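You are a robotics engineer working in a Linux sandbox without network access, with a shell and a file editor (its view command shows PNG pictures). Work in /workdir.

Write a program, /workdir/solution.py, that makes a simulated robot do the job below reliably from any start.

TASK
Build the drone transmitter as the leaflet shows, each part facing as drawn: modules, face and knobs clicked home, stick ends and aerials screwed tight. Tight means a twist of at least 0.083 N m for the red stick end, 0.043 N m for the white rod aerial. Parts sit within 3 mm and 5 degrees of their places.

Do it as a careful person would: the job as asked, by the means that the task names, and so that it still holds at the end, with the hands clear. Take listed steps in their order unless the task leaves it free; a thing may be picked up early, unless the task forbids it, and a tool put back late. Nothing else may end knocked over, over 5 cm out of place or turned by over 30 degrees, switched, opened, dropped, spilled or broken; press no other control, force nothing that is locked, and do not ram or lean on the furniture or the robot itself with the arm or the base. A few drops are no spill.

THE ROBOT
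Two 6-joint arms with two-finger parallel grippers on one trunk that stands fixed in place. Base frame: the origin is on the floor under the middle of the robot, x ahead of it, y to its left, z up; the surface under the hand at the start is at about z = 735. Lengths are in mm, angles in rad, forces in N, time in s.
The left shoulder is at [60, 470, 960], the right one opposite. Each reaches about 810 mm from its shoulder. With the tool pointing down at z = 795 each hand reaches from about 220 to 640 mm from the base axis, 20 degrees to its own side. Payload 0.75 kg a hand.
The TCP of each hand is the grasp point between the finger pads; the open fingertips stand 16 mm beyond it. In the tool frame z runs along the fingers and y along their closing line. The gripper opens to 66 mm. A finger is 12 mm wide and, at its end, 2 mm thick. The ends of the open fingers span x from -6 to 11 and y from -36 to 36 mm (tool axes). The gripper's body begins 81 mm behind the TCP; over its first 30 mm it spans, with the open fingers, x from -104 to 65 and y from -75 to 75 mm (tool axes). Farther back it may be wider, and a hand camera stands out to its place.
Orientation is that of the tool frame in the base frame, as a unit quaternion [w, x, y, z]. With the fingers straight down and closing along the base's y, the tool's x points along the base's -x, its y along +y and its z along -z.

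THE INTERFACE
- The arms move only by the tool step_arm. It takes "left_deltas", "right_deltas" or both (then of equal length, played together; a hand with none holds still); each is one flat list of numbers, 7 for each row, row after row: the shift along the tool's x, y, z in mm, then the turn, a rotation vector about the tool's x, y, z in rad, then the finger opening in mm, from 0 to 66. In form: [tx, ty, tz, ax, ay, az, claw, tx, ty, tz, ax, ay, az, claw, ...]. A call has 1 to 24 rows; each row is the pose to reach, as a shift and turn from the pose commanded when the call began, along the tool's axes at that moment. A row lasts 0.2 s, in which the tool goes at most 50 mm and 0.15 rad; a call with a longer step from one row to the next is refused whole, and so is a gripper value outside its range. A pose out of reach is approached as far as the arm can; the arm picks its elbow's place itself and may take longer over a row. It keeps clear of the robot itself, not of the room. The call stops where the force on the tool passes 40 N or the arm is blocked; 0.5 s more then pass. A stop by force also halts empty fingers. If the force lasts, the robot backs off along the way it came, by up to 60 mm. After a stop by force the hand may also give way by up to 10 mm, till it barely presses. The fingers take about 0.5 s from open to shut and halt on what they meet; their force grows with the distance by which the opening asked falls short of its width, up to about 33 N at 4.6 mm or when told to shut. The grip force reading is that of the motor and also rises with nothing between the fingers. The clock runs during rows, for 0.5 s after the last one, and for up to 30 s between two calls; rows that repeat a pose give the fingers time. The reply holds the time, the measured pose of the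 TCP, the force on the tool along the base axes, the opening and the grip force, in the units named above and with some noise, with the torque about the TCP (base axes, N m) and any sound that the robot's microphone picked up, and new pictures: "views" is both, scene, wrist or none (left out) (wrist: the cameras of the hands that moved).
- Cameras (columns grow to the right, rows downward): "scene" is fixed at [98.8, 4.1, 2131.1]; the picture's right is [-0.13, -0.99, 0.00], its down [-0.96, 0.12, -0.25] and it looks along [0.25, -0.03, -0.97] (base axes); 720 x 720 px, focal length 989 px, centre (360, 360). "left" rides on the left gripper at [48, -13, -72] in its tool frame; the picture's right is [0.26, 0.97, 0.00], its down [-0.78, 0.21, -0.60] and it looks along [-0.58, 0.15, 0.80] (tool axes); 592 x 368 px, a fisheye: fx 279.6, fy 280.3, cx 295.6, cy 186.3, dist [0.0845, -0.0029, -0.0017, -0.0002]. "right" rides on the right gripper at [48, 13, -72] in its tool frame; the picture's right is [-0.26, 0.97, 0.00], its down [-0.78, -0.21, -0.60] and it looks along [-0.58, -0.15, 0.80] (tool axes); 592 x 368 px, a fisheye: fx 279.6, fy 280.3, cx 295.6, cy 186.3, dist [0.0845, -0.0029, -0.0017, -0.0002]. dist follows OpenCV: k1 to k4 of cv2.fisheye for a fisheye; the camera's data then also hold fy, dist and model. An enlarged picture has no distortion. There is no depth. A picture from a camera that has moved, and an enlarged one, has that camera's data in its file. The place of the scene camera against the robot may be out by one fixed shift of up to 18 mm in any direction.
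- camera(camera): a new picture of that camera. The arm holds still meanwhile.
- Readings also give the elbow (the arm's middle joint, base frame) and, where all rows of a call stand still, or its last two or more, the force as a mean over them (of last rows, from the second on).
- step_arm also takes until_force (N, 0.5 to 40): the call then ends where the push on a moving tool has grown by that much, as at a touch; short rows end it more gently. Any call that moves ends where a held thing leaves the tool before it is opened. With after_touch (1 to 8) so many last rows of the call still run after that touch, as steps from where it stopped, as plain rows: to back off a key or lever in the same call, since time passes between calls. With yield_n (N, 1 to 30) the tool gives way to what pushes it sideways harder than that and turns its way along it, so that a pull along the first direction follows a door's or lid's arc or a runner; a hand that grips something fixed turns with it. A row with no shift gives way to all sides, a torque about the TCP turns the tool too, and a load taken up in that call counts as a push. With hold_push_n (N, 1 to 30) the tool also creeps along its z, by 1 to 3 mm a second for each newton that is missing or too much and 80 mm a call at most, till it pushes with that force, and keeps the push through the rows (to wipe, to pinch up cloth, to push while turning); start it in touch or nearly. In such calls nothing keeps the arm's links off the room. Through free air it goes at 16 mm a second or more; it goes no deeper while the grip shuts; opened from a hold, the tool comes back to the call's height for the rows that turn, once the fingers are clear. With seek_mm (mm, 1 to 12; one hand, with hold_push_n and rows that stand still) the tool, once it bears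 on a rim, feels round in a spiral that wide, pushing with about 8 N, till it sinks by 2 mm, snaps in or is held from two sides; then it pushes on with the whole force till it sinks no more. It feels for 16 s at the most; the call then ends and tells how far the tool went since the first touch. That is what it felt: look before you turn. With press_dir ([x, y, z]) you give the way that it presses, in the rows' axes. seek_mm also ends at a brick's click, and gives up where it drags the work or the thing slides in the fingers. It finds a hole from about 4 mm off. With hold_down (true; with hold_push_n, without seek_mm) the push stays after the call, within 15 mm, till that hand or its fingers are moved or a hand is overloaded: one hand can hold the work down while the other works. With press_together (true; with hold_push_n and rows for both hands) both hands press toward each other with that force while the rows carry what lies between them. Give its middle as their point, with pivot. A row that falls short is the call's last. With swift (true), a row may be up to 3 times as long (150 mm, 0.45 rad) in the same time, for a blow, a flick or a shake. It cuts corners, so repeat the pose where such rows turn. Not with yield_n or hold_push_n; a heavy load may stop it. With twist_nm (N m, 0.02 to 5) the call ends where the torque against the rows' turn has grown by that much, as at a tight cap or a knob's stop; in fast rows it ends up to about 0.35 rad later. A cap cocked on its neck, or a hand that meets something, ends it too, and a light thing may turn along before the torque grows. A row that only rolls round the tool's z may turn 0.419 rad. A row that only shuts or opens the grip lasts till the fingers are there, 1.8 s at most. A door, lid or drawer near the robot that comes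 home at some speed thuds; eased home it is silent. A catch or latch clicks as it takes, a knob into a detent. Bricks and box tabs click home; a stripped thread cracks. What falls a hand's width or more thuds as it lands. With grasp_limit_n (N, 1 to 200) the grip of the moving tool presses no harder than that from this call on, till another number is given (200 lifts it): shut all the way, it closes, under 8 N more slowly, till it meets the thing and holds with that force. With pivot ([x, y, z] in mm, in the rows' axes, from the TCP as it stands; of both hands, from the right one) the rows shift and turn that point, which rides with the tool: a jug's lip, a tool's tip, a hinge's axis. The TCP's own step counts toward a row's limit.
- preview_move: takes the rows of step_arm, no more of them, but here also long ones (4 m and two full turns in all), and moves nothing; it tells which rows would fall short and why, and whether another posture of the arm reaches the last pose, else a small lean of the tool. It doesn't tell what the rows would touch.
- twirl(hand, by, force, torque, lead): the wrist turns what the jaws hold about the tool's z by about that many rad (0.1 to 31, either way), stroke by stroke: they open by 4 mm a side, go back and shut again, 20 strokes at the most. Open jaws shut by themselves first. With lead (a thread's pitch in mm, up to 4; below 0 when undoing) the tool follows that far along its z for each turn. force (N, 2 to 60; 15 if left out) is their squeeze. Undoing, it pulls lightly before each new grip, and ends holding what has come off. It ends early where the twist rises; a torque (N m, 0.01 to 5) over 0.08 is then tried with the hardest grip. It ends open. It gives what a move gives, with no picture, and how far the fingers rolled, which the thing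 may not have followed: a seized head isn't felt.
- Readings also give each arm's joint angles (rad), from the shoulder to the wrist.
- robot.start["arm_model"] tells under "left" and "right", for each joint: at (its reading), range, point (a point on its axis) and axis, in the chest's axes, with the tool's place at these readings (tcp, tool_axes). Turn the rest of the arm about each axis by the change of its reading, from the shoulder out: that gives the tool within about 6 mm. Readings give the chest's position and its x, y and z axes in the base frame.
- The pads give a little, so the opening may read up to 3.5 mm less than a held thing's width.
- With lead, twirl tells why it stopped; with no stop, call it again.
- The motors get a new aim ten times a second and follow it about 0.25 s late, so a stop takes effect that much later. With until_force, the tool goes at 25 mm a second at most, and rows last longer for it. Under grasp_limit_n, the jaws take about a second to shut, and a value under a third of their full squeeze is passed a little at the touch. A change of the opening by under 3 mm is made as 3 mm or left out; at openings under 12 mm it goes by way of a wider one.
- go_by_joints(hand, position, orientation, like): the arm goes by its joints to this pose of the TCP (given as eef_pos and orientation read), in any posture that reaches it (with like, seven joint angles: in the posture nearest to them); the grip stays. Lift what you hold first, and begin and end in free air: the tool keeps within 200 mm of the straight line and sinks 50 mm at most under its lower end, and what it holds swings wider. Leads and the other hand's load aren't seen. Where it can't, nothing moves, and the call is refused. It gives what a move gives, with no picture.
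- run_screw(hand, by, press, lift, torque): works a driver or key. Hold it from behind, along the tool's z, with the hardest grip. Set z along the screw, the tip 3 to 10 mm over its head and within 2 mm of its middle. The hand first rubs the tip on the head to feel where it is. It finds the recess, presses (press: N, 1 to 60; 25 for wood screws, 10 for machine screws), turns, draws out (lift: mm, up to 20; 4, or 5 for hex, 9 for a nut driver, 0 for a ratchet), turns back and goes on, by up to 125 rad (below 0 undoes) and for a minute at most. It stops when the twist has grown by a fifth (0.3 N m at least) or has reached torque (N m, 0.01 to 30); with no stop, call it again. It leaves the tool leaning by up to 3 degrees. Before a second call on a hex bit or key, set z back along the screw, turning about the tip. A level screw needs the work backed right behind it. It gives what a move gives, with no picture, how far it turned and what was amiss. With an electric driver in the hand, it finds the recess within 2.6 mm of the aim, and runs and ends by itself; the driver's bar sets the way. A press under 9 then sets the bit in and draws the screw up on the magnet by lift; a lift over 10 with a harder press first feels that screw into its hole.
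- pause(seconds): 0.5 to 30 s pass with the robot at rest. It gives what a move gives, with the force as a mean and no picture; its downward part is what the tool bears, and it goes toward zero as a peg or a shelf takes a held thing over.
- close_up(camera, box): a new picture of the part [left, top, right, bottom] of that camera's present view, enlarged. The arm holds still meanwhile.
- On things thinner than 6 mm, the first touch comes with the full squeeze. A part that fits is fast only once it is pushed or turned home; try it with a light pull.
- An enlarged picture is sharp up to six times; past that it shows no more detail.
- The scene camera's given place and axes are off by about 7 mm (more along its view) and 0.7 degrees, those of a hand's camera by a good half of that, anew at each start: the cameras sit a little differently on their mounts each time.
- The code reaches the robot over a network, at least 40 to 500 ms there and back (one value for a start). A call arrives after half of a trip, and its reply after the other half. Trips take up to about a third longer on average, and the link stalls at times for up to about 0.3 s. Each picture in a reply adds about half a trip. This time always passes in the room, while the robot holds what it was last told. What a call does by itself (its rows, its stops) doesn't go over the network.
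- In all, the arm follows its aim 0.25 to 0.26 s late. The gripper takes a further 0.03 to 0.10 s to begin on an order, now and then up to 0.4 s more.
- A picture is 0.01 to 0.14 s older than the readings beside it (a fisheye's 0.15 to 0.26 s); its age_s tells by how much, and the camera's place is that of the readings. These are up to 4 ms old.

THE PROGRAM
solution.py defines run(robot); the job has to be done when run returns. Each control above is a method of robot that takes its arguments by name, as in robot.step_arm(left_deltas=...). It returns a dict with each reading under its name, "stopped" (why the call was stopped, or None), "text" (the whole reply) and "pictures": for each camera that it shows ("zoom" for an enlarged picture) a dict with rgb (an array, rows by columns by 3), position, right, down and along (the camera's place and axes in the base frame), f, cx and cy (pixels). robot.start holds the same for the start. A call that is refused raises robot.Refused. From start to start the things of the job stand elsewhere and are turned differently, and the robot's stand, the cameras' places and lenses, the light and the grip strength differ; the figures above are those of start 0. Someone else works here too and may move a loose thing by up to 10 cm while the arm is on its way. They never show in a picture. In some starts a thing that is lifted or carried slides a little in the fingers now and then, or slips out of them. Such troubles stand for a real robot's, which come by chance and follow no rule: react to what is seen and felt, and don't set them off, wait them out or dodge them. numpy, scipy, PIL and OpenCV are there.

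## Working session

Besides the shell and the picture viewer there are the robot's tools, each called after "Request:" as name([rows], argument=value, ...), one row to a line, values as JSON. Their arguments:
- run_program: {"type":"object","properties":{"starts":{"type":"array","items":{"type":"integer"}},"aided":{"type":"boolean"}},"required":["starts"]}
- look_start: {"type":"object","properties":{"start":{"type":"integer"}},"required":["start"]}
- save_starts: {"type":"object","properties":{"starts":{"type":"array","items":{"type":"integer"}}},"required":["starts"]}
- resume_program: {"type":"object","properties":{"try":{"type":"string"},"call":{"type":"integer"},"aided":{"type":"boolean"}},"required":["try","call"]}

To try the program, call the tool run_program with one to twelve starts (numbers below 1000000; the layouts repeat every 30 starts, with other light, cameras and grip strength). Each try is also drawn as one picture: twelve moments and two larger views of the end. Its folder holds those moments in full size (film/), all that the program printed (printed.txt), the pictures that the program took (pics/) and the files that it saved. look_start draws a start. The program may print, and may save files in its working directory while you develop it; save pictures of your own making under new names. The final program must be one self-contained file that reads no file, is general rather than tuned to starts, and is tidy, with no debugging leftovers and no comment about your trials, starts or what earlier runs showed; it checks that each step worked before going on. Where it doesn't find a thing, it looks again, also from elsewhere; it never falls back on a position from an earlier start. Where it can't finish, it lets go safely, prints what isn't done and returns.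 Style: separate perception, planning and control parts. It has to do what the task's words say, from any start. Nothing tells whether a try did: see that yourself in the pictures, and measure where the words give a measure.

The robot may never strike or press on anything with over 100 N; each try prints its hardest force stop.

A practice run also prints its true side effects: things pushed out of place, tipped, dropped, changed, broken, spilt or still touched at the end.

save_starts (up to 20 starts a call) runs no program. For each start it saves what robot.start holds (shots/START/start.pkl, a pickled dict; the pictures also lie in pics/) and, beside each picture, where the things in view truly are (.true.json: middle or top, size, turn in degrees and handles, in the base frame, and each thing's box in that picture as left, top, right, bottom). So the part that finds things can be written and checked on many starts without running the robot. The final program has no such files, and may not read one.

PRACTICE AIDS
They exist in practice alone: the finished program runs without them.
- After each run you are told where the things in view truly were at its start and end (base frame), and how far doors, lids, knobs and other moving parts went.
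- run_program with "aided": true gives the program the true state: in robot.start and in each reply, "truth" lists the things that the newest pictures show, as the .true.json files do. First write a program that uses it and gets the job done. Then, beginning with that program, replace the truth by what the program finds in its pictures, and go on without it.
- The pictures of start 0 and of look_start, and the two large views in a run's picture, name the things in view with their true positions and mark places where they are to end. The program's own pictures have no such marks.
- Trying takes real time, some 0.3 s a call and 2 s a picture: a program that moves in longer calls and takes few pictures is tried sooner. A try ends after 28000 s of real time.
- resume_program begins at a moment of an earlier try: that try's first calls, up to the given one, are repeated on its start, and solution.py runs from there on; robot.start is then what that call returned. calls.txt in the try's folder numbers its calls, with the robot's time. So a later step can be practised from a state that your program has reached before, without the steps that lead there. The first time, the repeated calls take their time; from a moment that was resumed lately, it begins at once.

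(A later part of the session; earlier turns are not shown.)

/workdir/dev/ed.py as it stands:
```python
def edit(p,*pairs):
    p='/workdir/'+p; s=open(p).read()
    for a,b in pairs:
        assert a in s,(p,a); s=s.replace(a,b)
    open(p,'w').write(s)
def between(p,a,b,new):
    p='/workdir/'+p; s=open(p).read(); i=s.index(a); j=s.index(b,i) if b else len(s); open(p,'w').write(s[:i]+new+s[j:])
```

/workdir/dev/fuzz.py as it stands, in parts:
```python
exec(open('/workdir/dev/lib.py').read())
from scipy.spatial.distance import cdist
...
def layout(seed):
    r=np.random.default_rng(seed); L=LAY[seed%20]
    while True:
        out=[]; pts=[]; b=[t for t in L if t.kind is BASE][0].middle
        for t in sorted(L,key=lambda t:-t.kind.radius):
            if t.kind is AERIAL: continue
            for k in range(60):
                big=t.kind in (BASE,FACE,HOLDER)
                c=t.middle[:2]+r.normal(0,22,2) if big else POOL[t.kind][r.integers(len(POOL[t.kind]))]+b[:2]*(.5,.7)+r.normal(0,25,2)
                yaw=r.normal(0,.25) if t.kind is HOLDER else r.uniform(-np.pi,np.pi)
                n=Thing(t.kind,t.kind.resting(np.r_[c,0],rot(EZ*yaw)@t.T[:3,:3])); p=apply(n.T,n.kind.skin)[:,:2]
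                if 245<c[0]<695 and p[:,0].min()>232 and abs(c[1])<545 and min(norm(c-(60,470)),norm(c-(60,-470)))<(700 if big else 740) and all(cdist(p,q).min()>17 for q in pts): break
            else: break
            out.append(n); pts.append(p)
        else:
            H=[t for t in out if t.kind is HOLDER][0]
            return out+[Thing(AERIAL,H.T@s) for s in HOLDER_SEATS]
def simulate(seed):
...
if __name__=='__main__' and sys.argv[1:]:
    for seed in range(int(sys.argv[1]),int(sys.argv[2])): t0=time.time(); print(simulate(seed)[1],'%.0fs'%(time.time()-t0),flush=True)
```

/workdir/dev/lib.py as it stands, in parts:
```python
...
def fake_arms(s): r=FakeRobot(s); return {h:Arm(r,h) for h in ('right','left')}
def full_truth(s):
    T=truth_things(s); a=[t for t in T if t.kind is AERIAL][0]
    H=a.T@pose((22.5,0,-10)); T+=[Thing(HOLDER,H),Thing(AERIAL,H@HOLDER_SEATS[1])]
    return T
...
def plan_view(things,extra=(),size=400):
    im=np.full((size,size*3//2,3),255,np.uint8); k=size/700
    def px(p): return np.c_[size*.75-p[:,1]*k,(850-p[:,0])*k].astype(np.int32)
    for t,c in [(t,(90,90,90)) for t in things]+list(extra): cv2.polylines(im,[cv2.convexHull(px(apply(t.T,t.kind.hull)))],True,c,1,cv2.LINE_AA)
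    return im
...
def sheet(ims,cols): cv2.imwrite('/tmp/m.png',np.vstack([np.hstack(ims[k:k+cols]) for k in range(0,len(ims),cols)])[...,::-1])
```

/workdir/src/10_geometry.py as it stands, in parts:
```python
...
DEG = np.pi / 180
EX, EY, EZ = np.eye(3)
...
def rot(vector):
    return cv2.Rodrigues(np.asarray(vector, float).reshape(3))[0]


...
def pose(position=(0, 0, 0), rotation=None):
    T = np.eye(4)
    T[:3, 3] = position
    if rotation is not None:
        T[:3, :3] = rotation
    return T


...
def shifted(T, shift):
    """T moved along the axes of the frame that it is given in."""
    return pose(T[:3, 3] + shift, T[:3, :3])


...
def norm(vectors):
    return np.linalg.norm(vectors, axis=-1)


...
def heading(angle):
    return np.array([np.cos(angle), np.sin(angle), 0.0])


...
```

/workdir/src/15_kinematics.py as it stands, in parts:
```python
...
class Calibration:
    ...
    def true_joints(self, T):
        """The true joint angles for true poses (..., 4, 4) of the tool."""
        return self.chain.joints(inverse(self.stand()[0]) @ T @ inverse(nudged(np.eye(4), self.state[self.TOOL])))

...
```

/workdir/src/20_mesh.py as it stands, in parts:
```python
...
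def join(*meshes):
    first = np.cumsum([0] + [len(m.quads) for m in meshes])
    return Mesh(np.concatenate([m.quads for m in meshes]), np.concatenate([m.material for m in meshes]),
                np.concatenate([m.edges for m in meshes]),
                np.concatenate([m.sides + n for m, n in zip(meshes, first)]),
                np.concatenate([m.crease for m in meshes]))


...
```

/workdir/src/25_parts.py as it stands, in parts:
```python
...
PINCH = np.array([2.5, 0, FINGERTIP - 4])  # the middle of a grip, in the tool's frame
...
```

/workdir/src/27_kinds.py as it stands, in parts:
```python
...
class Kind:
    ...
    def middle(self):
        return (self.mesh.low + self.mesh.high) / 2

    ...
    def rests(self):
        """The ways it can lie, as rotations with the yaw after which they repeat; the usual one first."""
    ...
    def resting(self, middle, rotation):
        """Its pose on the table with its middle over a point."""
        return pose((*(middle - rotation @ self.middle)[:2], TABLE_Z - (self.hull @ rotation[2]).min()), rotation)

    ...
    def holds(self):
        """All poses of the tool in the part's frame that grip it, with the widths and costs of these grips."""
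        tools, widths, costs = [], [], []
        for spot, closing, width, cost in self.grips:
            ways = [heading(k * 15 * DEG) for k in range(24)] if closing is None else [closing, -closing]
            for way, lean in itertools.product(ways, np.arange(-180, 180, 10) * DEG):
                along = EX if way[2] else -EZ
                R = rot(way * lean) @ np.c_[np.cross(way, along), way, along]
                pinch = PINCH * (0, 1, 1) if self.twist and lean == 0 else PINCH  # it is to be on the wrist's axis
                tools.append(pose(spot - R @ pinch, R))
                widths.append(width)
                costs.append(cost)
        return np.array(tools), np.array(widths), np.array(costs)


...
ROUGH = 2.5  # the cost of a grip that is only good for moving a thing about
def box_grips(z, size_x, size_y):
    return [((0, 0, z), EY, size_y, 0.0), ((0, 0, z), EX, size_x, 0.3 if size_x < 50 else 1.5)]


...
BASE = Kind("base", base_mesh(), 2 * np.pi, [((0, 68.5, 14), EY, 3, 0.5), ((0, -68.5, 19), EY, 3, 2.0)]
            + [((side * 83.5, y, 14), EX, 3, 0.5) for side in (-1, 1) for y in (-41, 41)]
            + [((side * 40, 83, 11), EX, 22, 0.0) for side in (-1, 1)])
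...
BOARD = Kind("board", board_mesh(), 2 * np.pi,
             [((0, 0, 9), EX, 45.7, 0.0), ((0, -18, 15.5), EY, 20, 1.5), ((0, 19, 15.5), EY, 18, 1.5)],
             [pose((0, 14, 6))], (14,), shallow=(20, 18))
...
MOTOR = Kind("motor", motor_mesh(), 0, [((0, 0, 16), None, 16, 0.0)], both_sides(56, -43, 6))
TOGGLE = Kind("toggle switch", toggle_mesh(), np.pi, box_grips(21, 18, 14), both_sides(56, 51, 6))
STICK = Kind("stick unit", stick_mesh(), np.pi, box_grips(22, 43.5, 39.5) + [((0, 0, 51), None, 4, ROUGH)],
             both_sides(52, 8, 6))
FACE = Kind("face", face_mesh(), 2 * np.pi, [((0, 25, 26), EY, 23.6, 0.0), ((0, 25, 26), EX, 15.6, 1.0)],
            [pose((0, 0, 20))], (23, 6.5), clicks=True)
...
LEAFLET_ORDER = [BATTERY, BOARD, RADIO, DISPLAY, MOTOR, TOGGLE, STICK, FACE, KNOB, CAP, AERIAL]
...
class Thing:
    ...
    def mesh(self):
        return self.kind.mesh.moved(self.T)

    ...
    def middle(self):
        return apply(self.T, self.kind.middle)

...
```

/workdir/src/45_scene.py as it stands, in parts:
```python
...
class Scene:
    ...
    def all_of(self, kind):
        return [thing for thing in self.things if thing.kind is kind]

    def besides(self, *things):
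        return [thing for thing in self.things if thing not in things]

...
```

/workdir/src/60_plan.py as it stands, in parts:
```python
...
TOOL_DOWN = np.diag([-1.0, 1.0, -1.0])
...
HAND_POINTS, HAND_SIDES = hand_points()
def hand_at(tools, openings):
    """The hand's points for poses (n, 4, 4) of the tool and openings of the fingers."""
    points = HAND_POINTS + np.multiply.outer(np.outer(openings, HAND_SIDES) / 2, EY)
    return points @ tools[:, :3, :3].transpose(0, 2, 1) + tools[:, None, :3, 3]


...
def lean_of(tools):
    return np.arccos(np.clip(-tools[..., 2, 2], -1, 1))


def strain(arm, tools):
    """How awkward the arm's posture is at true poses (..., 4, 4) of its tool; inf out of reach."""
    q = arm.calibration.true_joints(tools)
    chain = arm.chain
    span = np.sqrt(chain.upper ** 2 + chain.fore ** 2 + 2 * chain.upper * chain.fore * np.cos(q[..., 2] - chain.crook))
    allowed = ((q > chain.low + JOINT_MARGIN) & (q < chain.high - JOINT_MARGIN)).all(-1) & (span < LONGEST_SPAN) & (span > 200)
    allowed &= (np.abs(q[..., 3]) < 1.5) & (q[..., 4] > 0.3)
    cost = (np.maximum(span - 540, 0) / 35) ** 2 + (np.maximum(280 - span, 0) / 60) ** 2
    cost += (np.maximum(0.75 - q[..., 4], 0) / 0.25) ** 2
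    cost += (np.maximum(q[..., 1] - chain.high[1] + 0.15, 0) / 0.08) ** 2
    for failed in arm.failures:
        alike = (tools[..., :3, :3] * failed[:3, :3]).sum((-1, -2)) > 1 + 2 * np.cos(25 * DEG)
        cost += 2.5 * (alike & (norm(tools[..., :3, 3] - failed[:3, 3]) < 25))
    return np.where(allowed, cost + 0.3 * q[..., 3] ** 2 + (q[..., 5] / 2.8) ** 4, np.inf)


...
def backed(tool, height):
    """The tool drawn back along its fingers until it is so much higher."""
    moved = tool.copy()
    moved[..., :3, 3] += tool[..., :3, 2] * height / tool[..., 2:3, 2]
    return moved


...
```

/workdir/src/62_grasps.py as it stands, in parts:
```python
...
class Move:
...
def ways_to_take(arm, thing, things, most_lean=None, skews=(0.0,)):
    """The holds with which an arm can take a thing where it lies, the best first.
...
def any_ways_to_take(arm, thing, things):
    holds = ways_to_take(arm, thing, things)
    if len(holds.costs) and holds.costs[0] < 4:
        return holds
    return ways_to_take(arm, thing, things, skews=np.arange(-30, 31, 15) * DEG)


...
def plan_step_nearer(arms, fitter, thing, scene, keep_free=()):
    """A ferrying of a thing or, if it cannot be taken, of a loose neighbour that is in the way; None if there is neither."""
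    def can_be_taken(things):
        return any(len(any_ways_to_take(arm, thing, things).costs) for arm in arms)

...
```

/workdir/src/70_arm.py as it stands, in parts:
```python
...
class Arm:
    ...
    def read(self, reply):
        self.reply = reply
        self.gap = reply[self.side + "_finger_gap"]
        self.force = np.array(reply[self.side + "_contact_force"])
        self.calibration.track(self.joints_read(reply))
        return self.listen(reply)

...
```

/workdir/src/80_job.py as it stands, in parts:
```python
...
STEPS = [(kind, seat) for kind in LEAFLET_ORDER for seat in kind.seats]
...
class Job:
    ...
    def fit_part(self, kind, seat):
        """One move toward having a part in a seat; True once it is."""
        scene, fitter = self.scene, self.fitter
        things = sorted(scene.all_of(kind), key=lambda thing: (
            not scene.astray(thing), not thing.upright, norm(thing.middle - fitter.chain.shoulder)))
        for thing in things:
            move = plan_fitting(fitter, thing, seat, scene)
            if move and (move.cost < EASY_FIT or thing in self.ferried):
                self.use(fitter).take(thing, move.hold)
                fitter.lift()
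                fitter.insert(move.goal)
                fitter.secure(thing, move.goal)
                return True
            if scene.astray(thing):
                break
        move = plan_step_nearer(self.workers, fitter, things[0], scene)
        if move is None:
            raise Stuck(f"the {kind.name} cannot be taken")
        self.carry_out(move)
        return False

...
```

```bash
cd /workdir; cat > /tmp/t.py <<'EOF'
import sys; seeds=list(map(int,sys.argv[1:])); sys.argv=sys.argv[:1]
exec(open('/workdir/dev/fuzz.py').read())
ims=[]
for s in seeds:
    job,txt=simulate(s); sc=job.scene; kind=STEPS[min(job.done,16)][0]
    print(txt[:70],[(t.middle[:2].round().tolist(),[int(norm(t.middle[:2]-w.chain.shoulder[:2])) for w in job.workers],[len(any_ways_to_take(w,t,[t]).costs) for w in job.workers]) for t in sc.all_of(kind)])
    ims.append(cv2.putText(plan_view([t for t in sc.things],[(t,(255,0,0)) for t in sc.all_of(kind)],280),str(s),(5,20),0,.6,(0,0,255)))
sheet(ims+[ims[0]*0]*(-len(ims)%3),3)
EOF
python3 /tmp/t.py 8 15 23 31 34 47 63 73 99 116 117 135 2>&1 | cut -c1-220 | head -14
```

```text
8 STUCK the battery cannot be taken (battery) moves 1 maxd 526 Br4 [([650.0, -51.0], [723, 786], [0, 0])]
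15 STUCK the knob cannot be taken (knob) moves 12 maxd 527 Br6 battery [([639.0, 15.0], [755, 736], [0, 0])]
23 STUCK the stick end cannot be taken (stick end) moves 15 maxd 469 B [([618.0, -2.0], [728, 730], [0, 0])]
31 STUCK one step takes too many moves (board) moves 33 maxd 511 Br5 [([302.0, 2.0], [531, 526], [42, 66])]
34 STUCK the knob cannot be taken (knob) moves 11 maxd 516 Br3 [([665.0, -72.0], [724, 812], [0, 0])]
47 STUCK the stick end cannot be taken (stick end) moves 13 maxd 531 B [([665.0, -84.0], [717, 820], [0, 0])]
63 STUCK one step takes too many moves (face) moves 44 maxd 501 face/l [([402.0, 302.0], [845, 381], [0, 74])]
73 STUCK the display module cannot be taken (display module) moves 4 m [([635.0, -19.0], [730, 755], [0, 0])]
99 STUCK the battery cannot be taken (battery) moves 1 maxd 520 Br4 [([631.0, -34.0], [718, 761], [0, 0])]
116 STUCK the knob cannot be taken (knob) moves 11 maxd 509 Br4 [([247.0, -322.0], [238, 814], [96, 0])]
117 STUCK the display module cannot be taken (display module) moves 5  [([656.0, 34.0], [780, 738], [0, 0])]
135 STUCK the battery cannot be taken (battery) moves 3 maxd 499 Bl5 [([656.0, 32.0], [779, 739], [0, 0])]
```

View /tmp/m.png

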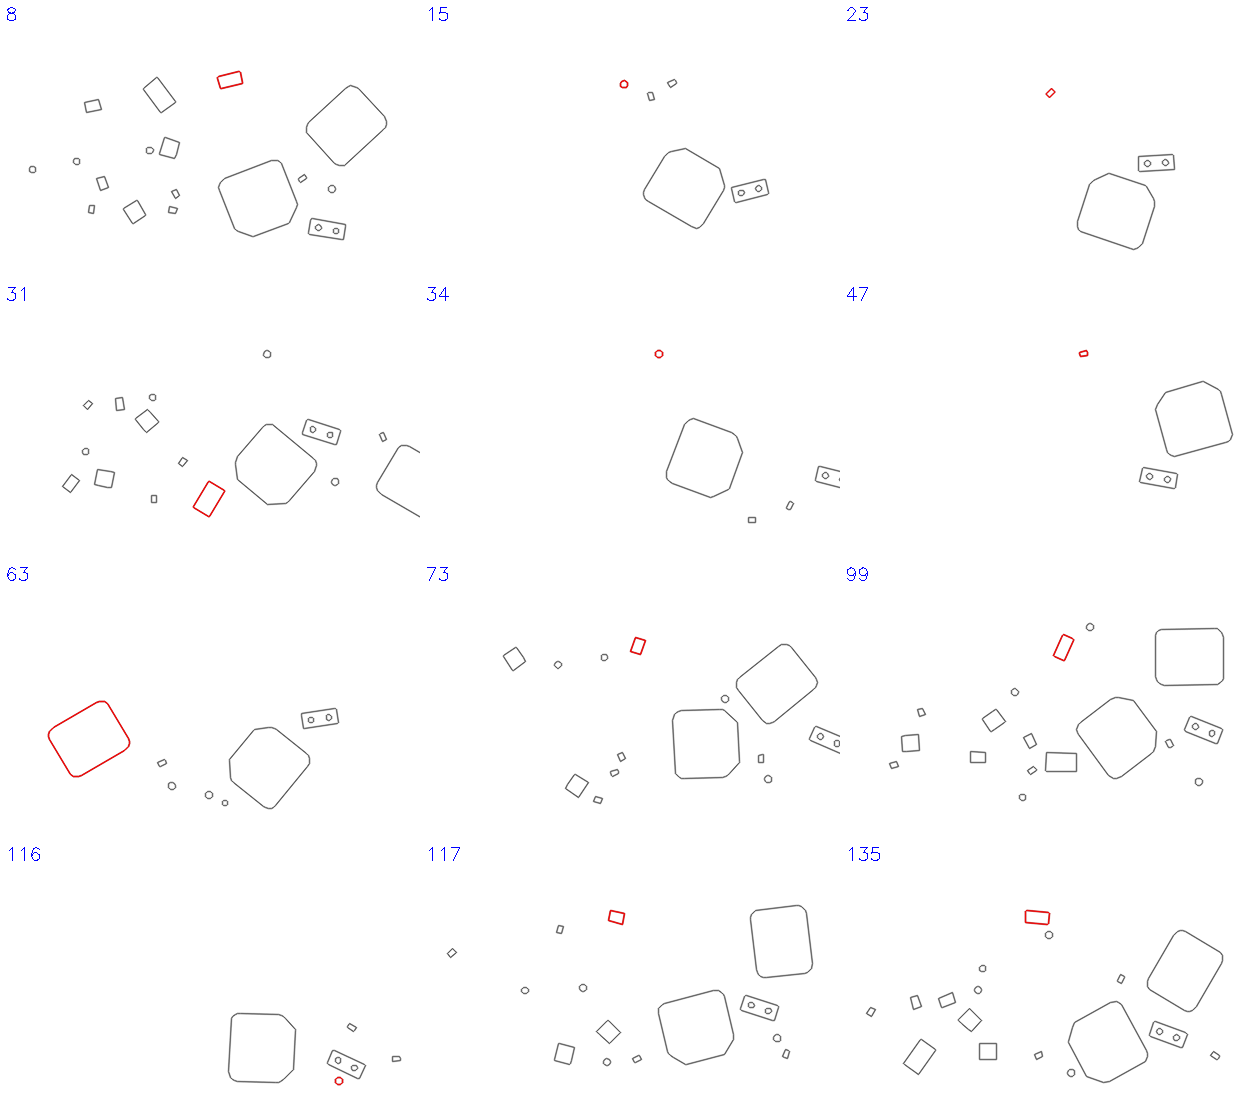

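```bash
cd /workdir; sed -n 1,62p src/15_kinematics.py; cat > /tmp/t.py <<'EOF'
exec(open('/workdir/dev/lib.py').read())
R=fake_arms(0)['right']; ch=R.chain
print(ch.upper,ch.fore,ch.hand,ch.crook,ch.shoulder,ch.low,ch.high)
d=sorted((int(min(norm(t.middle[:2]-(60,470)),norm(t.middle[:2]-(60,-470)))),t.kind.name,s) for s in range(20) for t in full_truth(s)); print(d[::-1][:14])
for lean in (30,40,50,55,60,70,80):
  for flip in (0,1):
    row=[]
    for dist in range(680,790,10):
        Rm=rot(EY*-lean*DEG)@rot(EZ*np.pi*flip)@TOOL_DOWN; T=pose(np.array([60+dist,-470,744])-Rm@PINCH,Rm)
        q=R.calibration.true_joints(T[None])[0]; row.append('%.0f/%.0f'%(strain(R,T[None])[0],strain(R,backed(T[None],70))[0]))
    pts=hand_at(T[None],np.array([30.]))[0]
    print(lean,flip,'finger z %.1f body z %.0f'%(pts[HAND_SIDES!=0,2].min()-735,pts[HAND_SIDES==0,2].min()-735),' '.join(row).replace('inf','-'))
EOF
python3 /tmp/t.py
```

```text
# =============================================================================
# Kinematics
# =============================================================================

MOVING_JOINTS = [0, 1, 3, 4, 5, 6]


def about(axis, angles):
    """Rotations about one axis (1 for y, 2 for z) by an array of angles."""
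    angles = np.asarray(angles, float)
    R = np.zeros(angles.shape + (3, 3))
    i, j = (axis + 1) % 3, (axis + 2) % 3
    R[..., axis, axis] = 1
    R[..., i, i] = R[..., j, j] = np.cos(angles)
    R[..., j, i], R[..., i, j] = np.sin(angles), -np.sin(angles)
    return R


class Chain:
    """Waist, shoulder, elbow and a wrist of three joints, with the measures of the arm's model."""

    def __init__(self, model, chest):
        points = np.array(model["point"]) + chest
        self.shoulder = points[1]
        upper = points[3] - points[1]
        self.upper, self.fore = norm(upper), norm(points[5] - points[3])
        self.hand = norm(np.array(model["tcp"]) + chest - points[5])
        mirror = np.sign(model["axis"][0][2])
        self.signs = np.array([mirror, 1, 1, mirror, 1, mirror])
        self.crook = np.arctan2(upper @ heading(mirror * model["at"][0]), upper[2]) - model["at"][1]
        self.low, self.high = np.array(model["range"])[MOVING_JOINTS].T

    def links(self, q):
        """The tool's pose, and a point on each joint's axis with its direction."""
        waist = about(2, q[0])
        forearm = waist @ about(1, q[1] + q[2])
        rolled = forearm @ about(2, q[3])
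        tool = rolled @ about(1, q[4]) @ about(2, q[5])
        elbow = self.shoulder + self.upper * (waist @ about(1, q[1] + self.crook))[:, 2]
        wrist = elbow + self.fore * forearm[:, 2]
        points = np.array([self.shoulder, self.shoulder, elbow, wrist, wrist, wrist])
        axes = np.array([EZ, waist[:, 1], waist[:, 1], forearm[:, 2], rolled[:, 1], tool[:, 2]])
        return pose(wrist + self.hand * tool[:, 2], tool), points, axes

    def forward(self, q):
        return self.links(q)[0]

    def jacobian(self, q):
        T, points, axes = self.links(q)
        return np.r_[np.cross(axes, T[:3, 3] - points).T, axes.T]

    def load(self, q):
        """The lever of the hand's weight about each joint, in units of the upper arm."""
        T, points, axes = self.links(q)
        return (np.cross(T[:3, 3] - 120 * T[:3, 2] - points, -EZ) * axes).sum(1) / self.upper

    def refine(self, q, T):
        """The joint angles that best suit both their coarse readings and the tool's pose as read."""
        J = self.jacobian(q)
        weighted = J.T / np.repeat([0.08, 0.0015], 3) ** 2
305.81564708170174 300.05962740762044 199.71394543196018 0.1959517254606832 [  59.8 -470.   960. ] [-3.05 -1.82  0.03 -3.05 -1.83 -3.05] [3.05 1.22 3.11 3.05 2.2  3.05]
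[(734, 'stick unit', 10), (703, 'motor', 4), (703, 'display module', 13), (699, 'stick end', 15), (694, 'base', 18), (692, 'toggle switch', 14), (691, 'stick unit', 1), (690, 'battery', 17), (689, 'stick unit', 19), (687, 'toggle switch', 6), (686, 'knob', 6), (686, 'base', 11), (684, 'battery', 12), (684, 'base', 2)]
30 0 finger z 2.7 body z 41 2/0 4/0 -/0 -/1 -/1 -/2 -/3 -/- -/- -/- -/-
30 1 finger z 3.4 body z 38 -/- -/- -/- -/- -/- -/- -/- -/- -/- -/- -/-
40 0 finger z 2.3 body z 25 3/- 3/- 3/3 4/3 -/2 -/2 -/1 -/1 -/1 -/2 -/2
40 1 finger z 3.2 body z 13 -/- -/- -/- -/- -/- -/- -/- -/- -/- -/- -/-
50 0 finger z 2.1 body z 8 -/- -/- -/- -/- -/- -/- -/- -/- -/- -/- -/-
50 1 finger z 3.2 body z -12 -/- -/- -/- -/- -/- -/- -/- -/- -/- -/- -/-
55 0 finger z 2.0 body z -1 -/- -/- -/- -/- -/- -/- -/- -/- -/- -/- -/-
55 1 finger z 3.3 body z -24 -/- -/- -/- -/- -/- -/- -/- -/- -/- -/- -/-
60 0 finger z 2.1 body z -9 -/- -/- -/- -/- -/- -/- -/- -/- -/- -/- -/-
60 1 finger z 3.4 body z -37 -/- -/- -/- -/- -/- -/- -/- -/- -/- -/- -/-
70 0 finger z 2.3 body z -25 -/- -/- -/- -/- -/- -/- -/- -/- -/- -/- -/-
70 1 finger z 3.7 body z -66 -/- -/- -/- -/- -/- -/- -/- -/- -/- -/- -/-
80 0 finger z -2.9 body z -41 -/- -/- -/- -/- -/- -/- -/- -/- -/- -/- -/-
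80 1 finger z -7.7 body z -92 -/- -/- -/- -/- -/- -/- -/- -/- -/- -/- -/-
```

```bash
cd /workdir; cat > dev/reach.py <<'EOF'
exec(open('/workdir/dev/lib.py').read())
R=fake_arms(0)['right']
for kind in [BASE]+LEAFLET_ORDER[:-1]:
    row=[]
    for yaw in (range(0,180,15) if kind.period or kind.lies else [0]):
        lo,hi=640,830
        while hi-lo>3:
            d=(lo+hi)/2; t=Thing(kind,kind.resting(np.array([60+d,-470,0]),rot(EZ*yaw*DEG)@kind.rests[0][0]))
            lo,hi=(d,hi) if len(any_ways_to_take(R,t,[t]).costs) else (lo,d)
        row.append(int(lo))
    print('%-15s'%kind.name,row)
EOF
python3 dev/reach.py; python3 - <<'EOF'
exec(open('/workdir/dev/ed.py').read())
edit('src/27_kinds.py',("itertools.product(ways, np.arange(-180, 180, 10) * DEG)","itertools.product(ways, np.r_[-180:180:10, -135:180:90] * DEG)"),
("box_grips(21, 18, 14), both","box_grips(21, 18, 14) + [((0, 0, 33), None, 6.4, ROUGH)],\n              both"))
edit('src/60_plan.py',("(q[..., 4] > 0.3)","(q[..., 4] > 0.25)"))
EOF
python3 dev/reach.py
```

```text
base            [726, 758, 791, 791, 803, 794, 788, 794, 803, 791, 791, 758]
battery         [726, 726, 726, 726, 726, 726, 726, 726, 726, 726, 726, 726]
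board           [723, 726, 723, 726, 720, 720, 720, 720, 720, 726, 723, 726]
radio module    [723, 723, 723, 723, 723, 723, 723, 723, 723, 723, 723, 723]
display module  [723, 723, 723, 723, 723, 723, 723, 723, 723, 723, 723, 723]
motor           [723]
toggle switch   [726, 726, 726, 726, 726, 726, 726, 726, 726, 726, 726, 726]
stick unit      [737, 737, 737, 737, 737, 737, 737, 737, 737, 737, 737, 737]
face            [726, 735, 729, 746, 749, 752, 755, 752, 749, 746, 729, 735]
knob            [720]
stick end       [720, 720, 720, 720, 720, 720, 720, 720, 720, 720, 717, 717]
base            [726, 758, 791, 806, 803, 803, 791, 803, 803, 806, 791, 758]
battery         [726, 726, 726, 726, 726, 726, 726, 726, 726, 726, 726, 726]
board           [723, 729, 735, 737, 720, 720, 720, 720, 720, 737, 735, 729]
radio module    [723, 723, 723, 723, 723, 723, 723, 723, 723, 723, 723, 723]
display module  [723, 723, 723, 723, 723, 723, 723, 723, 723, 723, 723, 723]
motor           [723]
toggle switch   [732, 732, 732, 732, 732, 732, 732, 732, 732, 732, 732, 732]
stick unit      [737, 737, 737, 737, 737, 737, 737, 737, 737, 737, 737, 737]
face            [732, 737, 743, 746, 749, 752, 755, 752, 749, 746, 743, 737]
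knob            [720]
stick end       [720, 720, 720, 720, 720, 720, 720, 720, 720, 720, 717, 717]
```

```bash
cd /workdir; python3 - <<'EOF'
exec(open('/workdir/dev/ed.py').read())
between('src/62_grasps.py',"    for other in sorted(scene.things, key=lambda other: norm(other.middle - thing.middle))[1:5]:","def plan_put_down",'''    loose = [other for other in scene.besides(thing) if other.kind in LEAFLET_ORDER]
    loose.sort(key=lambda other: norm(other.middle - thing.middle) - other.kind.radius)
    for count, other in enumerate(loose[:5], 1):
        if can_be_taken(scene.besides(*loose[:count])):
            return plan_ferry(arms, fitter, other, scene, [*keep_free, other, Thing(BASE, pose(thing.middle))])
    return None


''')
EOF
cat > /tmp/t.py <<'EOF'
import sys; seeds=list(map(int,sys.argv[1:])); sys.argv=sys.argv[:1]
exec(open('/workdir/dev/fuzz.py').read())
_p=plan_ferry; ims=[]
def plan_ferry(arms,fitter,thing,scene,keep_free=()):
    m=_p(arms,fitter,thing,scene,keep_free)
    if m and thing.kind is WANT and len(ims)<N:
        print(thing.middle[:2].round(),m.goal[:2,3],m.arm.side,'%.1f'%m.cost,'hold %.1f'%m.hold.costs,[len(any_ways_to_take(a,thing,scene.things).costs) for a in arms])
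        ims.append(plan_view(scene.things,[(Thing(thing.kind,m.goal),(255,0,0))]+[(t,(0,200,0)) for t in keep_free],280))
    return m
WANT,N=BOARD,3; job,t=simulate(31); print(t[:60]); b=job.scene.all_of(BOARD)
if b:
    h=ways_to_take(job.fitter,b[0],job.scene.things,46*DEG); print(len(h.costs),h.widths[:8],h.costs[:8],lean_of(h.tools[:8])/DEG)
WANT,N=FACE,6; print(simulate(63)[1][:60]); print(simulate(116)[1][:100])
sheet(ims+[ims[0]*0]*(-len(ims)%3),3)
EOF
python3 /tmp/t.py 2>&1 | cut -c1-220 | head -14
```

```text
[623. 230.] [302.5   2.5] left 2.7 hold 1.3 [0, 10]
[302.   2.] [302.5   2.5] left 0.4 hold 0.0 [36, 60]
[302.   2.] [302.5   2.5] left 0.4 hold 0.0 [36, 60]
31 STUCK one step takes too many moves (board) moves 33 maxd
36 [45.7 45.7 45.7 45.7 45.7 45.7 45.7 45.7] [0.11 0.17 0.22 0.26 0.42 0.56 0.87 0.91] [ 0. 10. 10. 10. 20. 20. 30. 20.]
[503. -67.] [522.5 662.5] left 18.7 hold 3.5 [8, 8]
[522. 662.] [402.5 302.5] left 11.3 hold 0.1 [0, 56]
[402. 302.] [402.5 302.5] left 10.3 hold 0.0 [0, 86]
63 STUCK one step takes too many moves (face) moves 44 maxd 
116 ok moves 16 maxd 509 Br4 aerial/r0 aerial/r1
```

View /tmp/m.png

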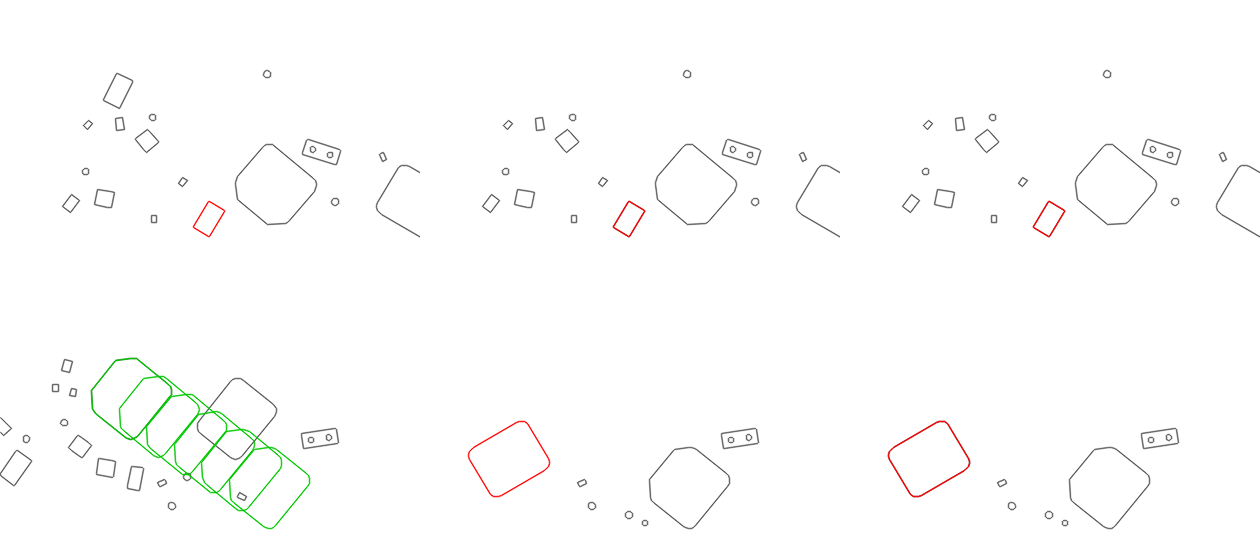

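```bash
cd /workdir; python3 - <<'EOF'
exec(open('/workdir/dev/ed.py').read())
edit('src/62_grasps.py',("def plan_put_down",'''def plan_room(arms, fitter, wanted, scene):
    """A ferrying that clears the surroundings of the base, from near and tall things on; None if they are clear."""
    base = scene.base
    zone = [Thing(BASE, shifted(base.T, 140 * heading(k * np.pi / 4))) for k in range(8)]
    near = [other for other in scene.besides(wanted) if other.kind in LEAFLET_ORDER and norm(other.middle - base.middle) < 220]
    near.sort(key=lambda other: norm(other.middle - base.middle) - other.kind.mesh.high[2])
    return next(filter(None, (plan_ferry(arms, fitter, other, scene, zone) for other in near)), None)


def plan_put_down'''))
edit('src/80_job.py',('''        move = plan_step_nearer(self.workers, fitter, things[0], scene)
        if move is None:
''','''        thing = things[0]
        move = plan_step_nearer(self.workers, fitter, thing, scene)
        if move and thing in self.ferried and thing.upright and norm((move.goal - thing.T)[:3, 3]) < 40:
            move = plan_room(self.workers, fitter, thing, scene) or move
        if move is None:
'''))
edit('dev/fuzz.py',("(700 if big else 740)","(700 if big else 735 if t.kind is STICK else 712)"))
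edit('dev/fuzz.py',("for seed in range(int(sys.argv[1]),int(sys.argv[2])):","for seed in range(int(sys.argv[1]),int(sys.argv[2])) if sys.argv[1]!='-' else map(int,sys.argv[2:]):"))
EOF
(timeout 570 python3 dev/fuzz.py 0 80 > /tmp/f0.txt 2>&1 &  timeout 570 python3 dev/fuzz.py 100 180 > /tmp/f1.txt 2>&1; wait); cat /tmp/f0.txt /tmp/f1.txt > /tmp/f.txt; wc -l /tmp/f.txt; grep -v " ok " /tmp/f.txt | cut -c1-160 | head -20; awk '$2=="ok" && ($6>560 || $4>21 || /fit/ || /aerial/ || /face/)' /tmp/f.txt | cut -c1-140 | head -30
```

```text
137 /tmp/f.txt
31 STUCK one step takes too many moves (board) moves 33 maxd 511 Br5 aerial/r1 aerial/r1 16s
63 STUCK one step takes too many moves (face) moves 44 maxd 501 face/l19 Bl6 face/l11 aerial/r0 aerial/r0 face/l10 face/l10 face/l10 face/l10 face/l10 face/l10 
7 ok moves 14 maxd 512 Br7 Br2 aerial/r1 8s
18 ok moves 15 maxd 499 Br6 fit battery 5 8s
29 ok moves 17 maxd 508 Br4 aerial/r0 8s
57 ok moves 14 maxd 521 Br5 fit battery 5 8s
58 ok moves 14 maxd 524 Br5 fit battery 7 10s
102 ok moves 14 maxd 511 Bl6 fit battery 6 9s
116 ok moves 16 maxd 509 Br4 aerial/r0 aerial/r1 10s
140 ok moves 14 maxd 520 Bl4 aerial/r1 9s
152 ok moves 17 maxd 523 Br3 aerial/r1 9s
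159 ok moves 13 maxd 520 Br4 fit board 12 7s
```

```bash
cd /workdir && wc -l src/*.py
```

```text
    17 src/00_head.py
    83 src/10_geometry.py
   165 src/15_kinematics.py
   136 src/20_mesh.py
   128 src/25_parts.py
   133 src/27_kinds.py
    96 src/30_view.py
    80 src/35_grid.py
   178 src/40_fit.py
    74 src/42_colours.py
   173 src/45_scene.py
    88 src/47_identify.py
   133 src/60_plan.py
   301 src/62_grasps.py
   236 src/70_arm.py
   369 src/75_worker.py
   172 src/80_job.py
  2562 total
```

```bash
cd /workdir && cat src/80_job.py
```

```text
# =============================================================================
# The job
# =============================================================================

STATIONS = [(460, 120), (370, 0), (320, 160), (320, 380), (460, 380), (600, 380), (600, 120)]
STEPS = [(kind, seat) for kind in LEAFLET_ORDER for seat in kind.seats]
MOST_MOVES, MOST_SETBACKS = 30, 8  # for each step
EASY_FIT = 4.5  # a part that costs more to fit from where it lies is first brought nearer


class Stuck(Exception):
    """The job cannot go on."""


class Job:
    """Finds the parts, brings the base within the right arm's easy reach, and fits them in the leaflet's order."""

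    def __init__(self, robot):
        self.scene = Scene()
        self.fitter, self.helper = self.workers = [Worker(robot, side, self.scene) for side in ("right", "left")]
        self.ferried = set()
        self.site = None  # where the base was found to stand well
        self.done = 0  # how many of the steps are finished

    def use(self, worker):
        """Gets the other arm out of the way."""
        for other in self.workers:
            if other is not worker:
                other.park()
        return worker

    def scan_at(self, worker, point, distance, facing=None, any_rest=False):
        goal = viewpoint(worker, np.array([*point[:2], TABLE_Z]), distance, facing)
        if goal is not None:
            self.use(worker).travel(goal)
            worker.scan(any_rest)

    def survey(self):
        """Finds the cameras' true places on the hands, and looks over the whole table."""
        for worker in self.workers:
            worker.park()
        for worker in self.workers:
            side = np.sign(worker.chain.shoulder[1])
            if worker is self.helper:
                worker.calibration.share_stand(self.fitter.calibration)
            self.use(worker).travel(viewpoint(worker, np.array([460, side * 120, TABLE_Z]), 350, 0.0))
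            sure = worker.find_mount()
            log('mount', sure, difference(worker.mount, worker.stated_mount))  # DEV
            for x, y in STATIONS:
                self.scan_at(worker, (x, side * y), 350, 0.0)
        log('lacking', [kind.name for kind in self.scene.lacking()])  # DEV

    def search(self):
        """Looks for the things that are not known: where something was glimpsed, then all over, from changing places."""
        scene = self.scene
        for attempt in range(3):
            if attempt and AERIAL in scene.lacking():
                scene.things = scene.besides(*scene.rack())
            looks = [(self.fitter if point[1] < 0 else self.helper, point, 400) for point in scene.leads()]
            for worker in sorted(self.workers, key=lambda worker: worker.parked):
                side = np.sign(worker.chain.shoulder[1])
                here = [] if worker.parked else [worker.tool[:3, 3]]
                stations = [np.array([x + 45 * attempt, side * (y + 60 * attempt - 60)]) for x, y in STATIONS]
                stations.sort(key=lambda point: norm(point - worker.tool[:2, 3]))
                looks += [(worker, point, 330 - 30 * attempt) for point in here + stations]
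            for worker, point, distance in looks:
                if not scene.lacking():
                    return
                self.scan_at(worker, point, distance, any_rest=True)
        if scene.lacking():
            raise Stuck(f"the {scene.lacking()[0].name} cannot be found")

    def carry_out(self, move):
        """Takes a thing to another place on the table."""
        worker = self.use(move.arm)
        worker.take(move.thing, move.hold)
        if move.thing is self.scene.base:
            worker.drag(move.goal)
        else:
            worker.lift()
            worker.leave(move.goal)
            self.ferried.add(move.thing)

    def place_base(self):
        """One move toward having the base at a good site; True once it is."""
        base = self.scene.base
        if self.site is None or norm(base.middle - self.site) > 25:
            move = plan_site(self.workers, self.fitter, self.scene)
            if move:
                self.carry_out(move)
                return False
            self.site = base.middle
        return True

    def fit_part(self, kind, seat):
        """One move toward having a part in a seat; True once it is."""
        scene, fitter = self.scene, self.fitter
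        things = sorted(scene.all_of(kind), key=lambda thing: (
            not scene.astray(thing), not thing.upright, norm(thing.middle - fitter.chain.shoulder)))
        for thing in things:
            move = plan_fitting(fitter, thing, seat, scene)
            if move and (move.cost < EASY_FIT or thing in self.ferried):
                self.use(fitter).take(thing, move.hold)
                fitter.lift()
                fitter.insert(move.goal)
                fitter.secure(thing, move.goal)
                return True
            if scene.astray(thing):
                break
        thing = things[0]
        move = plan_step_nearer(self.workers, fitter, thing, scene)
        if move and thing in self.ferried and thing.upright and norm((move.goal - thing.T)[:3, 3]) < 40:
            move = plan_room(self.workers, fitter, thing, scene) or move
        if move is None:
            raise Stuck(f"the {kind.name} cannot be taken")
        self.carry_out(move)
        return False

    def recover(self):
        """After a setback: puts down what a hand still holds, and looks at the place again."""
        for worker in self.workers:
            if not worker.parked:
                spot = apply(worker.tool, PINCH)
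                worker.put_down()
                self.scan_at(worker, spot, 300, any_rest=True)

    def persist(self, step, *arguments):
        """Repeats a step until it is done, with everything found and the base at a good site."""
        setbacks, shaken = 0, False
        for _ in range(MOST_MOVES):
            try:
                if shaken:
                    self.recover()
                shaken = False
                self.search()
                checkpoint(self)  # DEV
                if self.place_base() and step(*arguments):
                    return
            except Setback as setback:
                log('SETBACK', setback)  # DEV
                setbacks, shaken = setbacks + 1, True
                if setbacks == MOST_SETBACKS:
                    raise
        raise Stuck("one step takes too many moves")

    def build(self):
        self.survey()
        for kind, seat in STEPS[self.done:]:
            self.persist(self.fit_part, kind, seat)
            if kind.thread:
                self.persist(self.fitter.tighten, kind, seat)
            self.done += 1

    def stand_clear(self):
        """Puts down what a hand holds and takes both hands away from the work."""
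        for worker in sorted(self.workers, key=lambda worker: worker.parked):
            with suppress(Setback, worker.robot.Refused):
                worker.put_down()
            with suppress(Setback, worker.robot.Refused):
                worker.park()


def run(robot):
    job = Job(robot)
    try:
        job.build()
        print("The transmitter is built.")
    except (Stuck, Setback, robot.Refused) as reason:
        print(f"Stopped: {reason}. Not done:", ", ".join(kind.name for kind, _ in STEPS[job.done:]))
    job.stand_clear()
```

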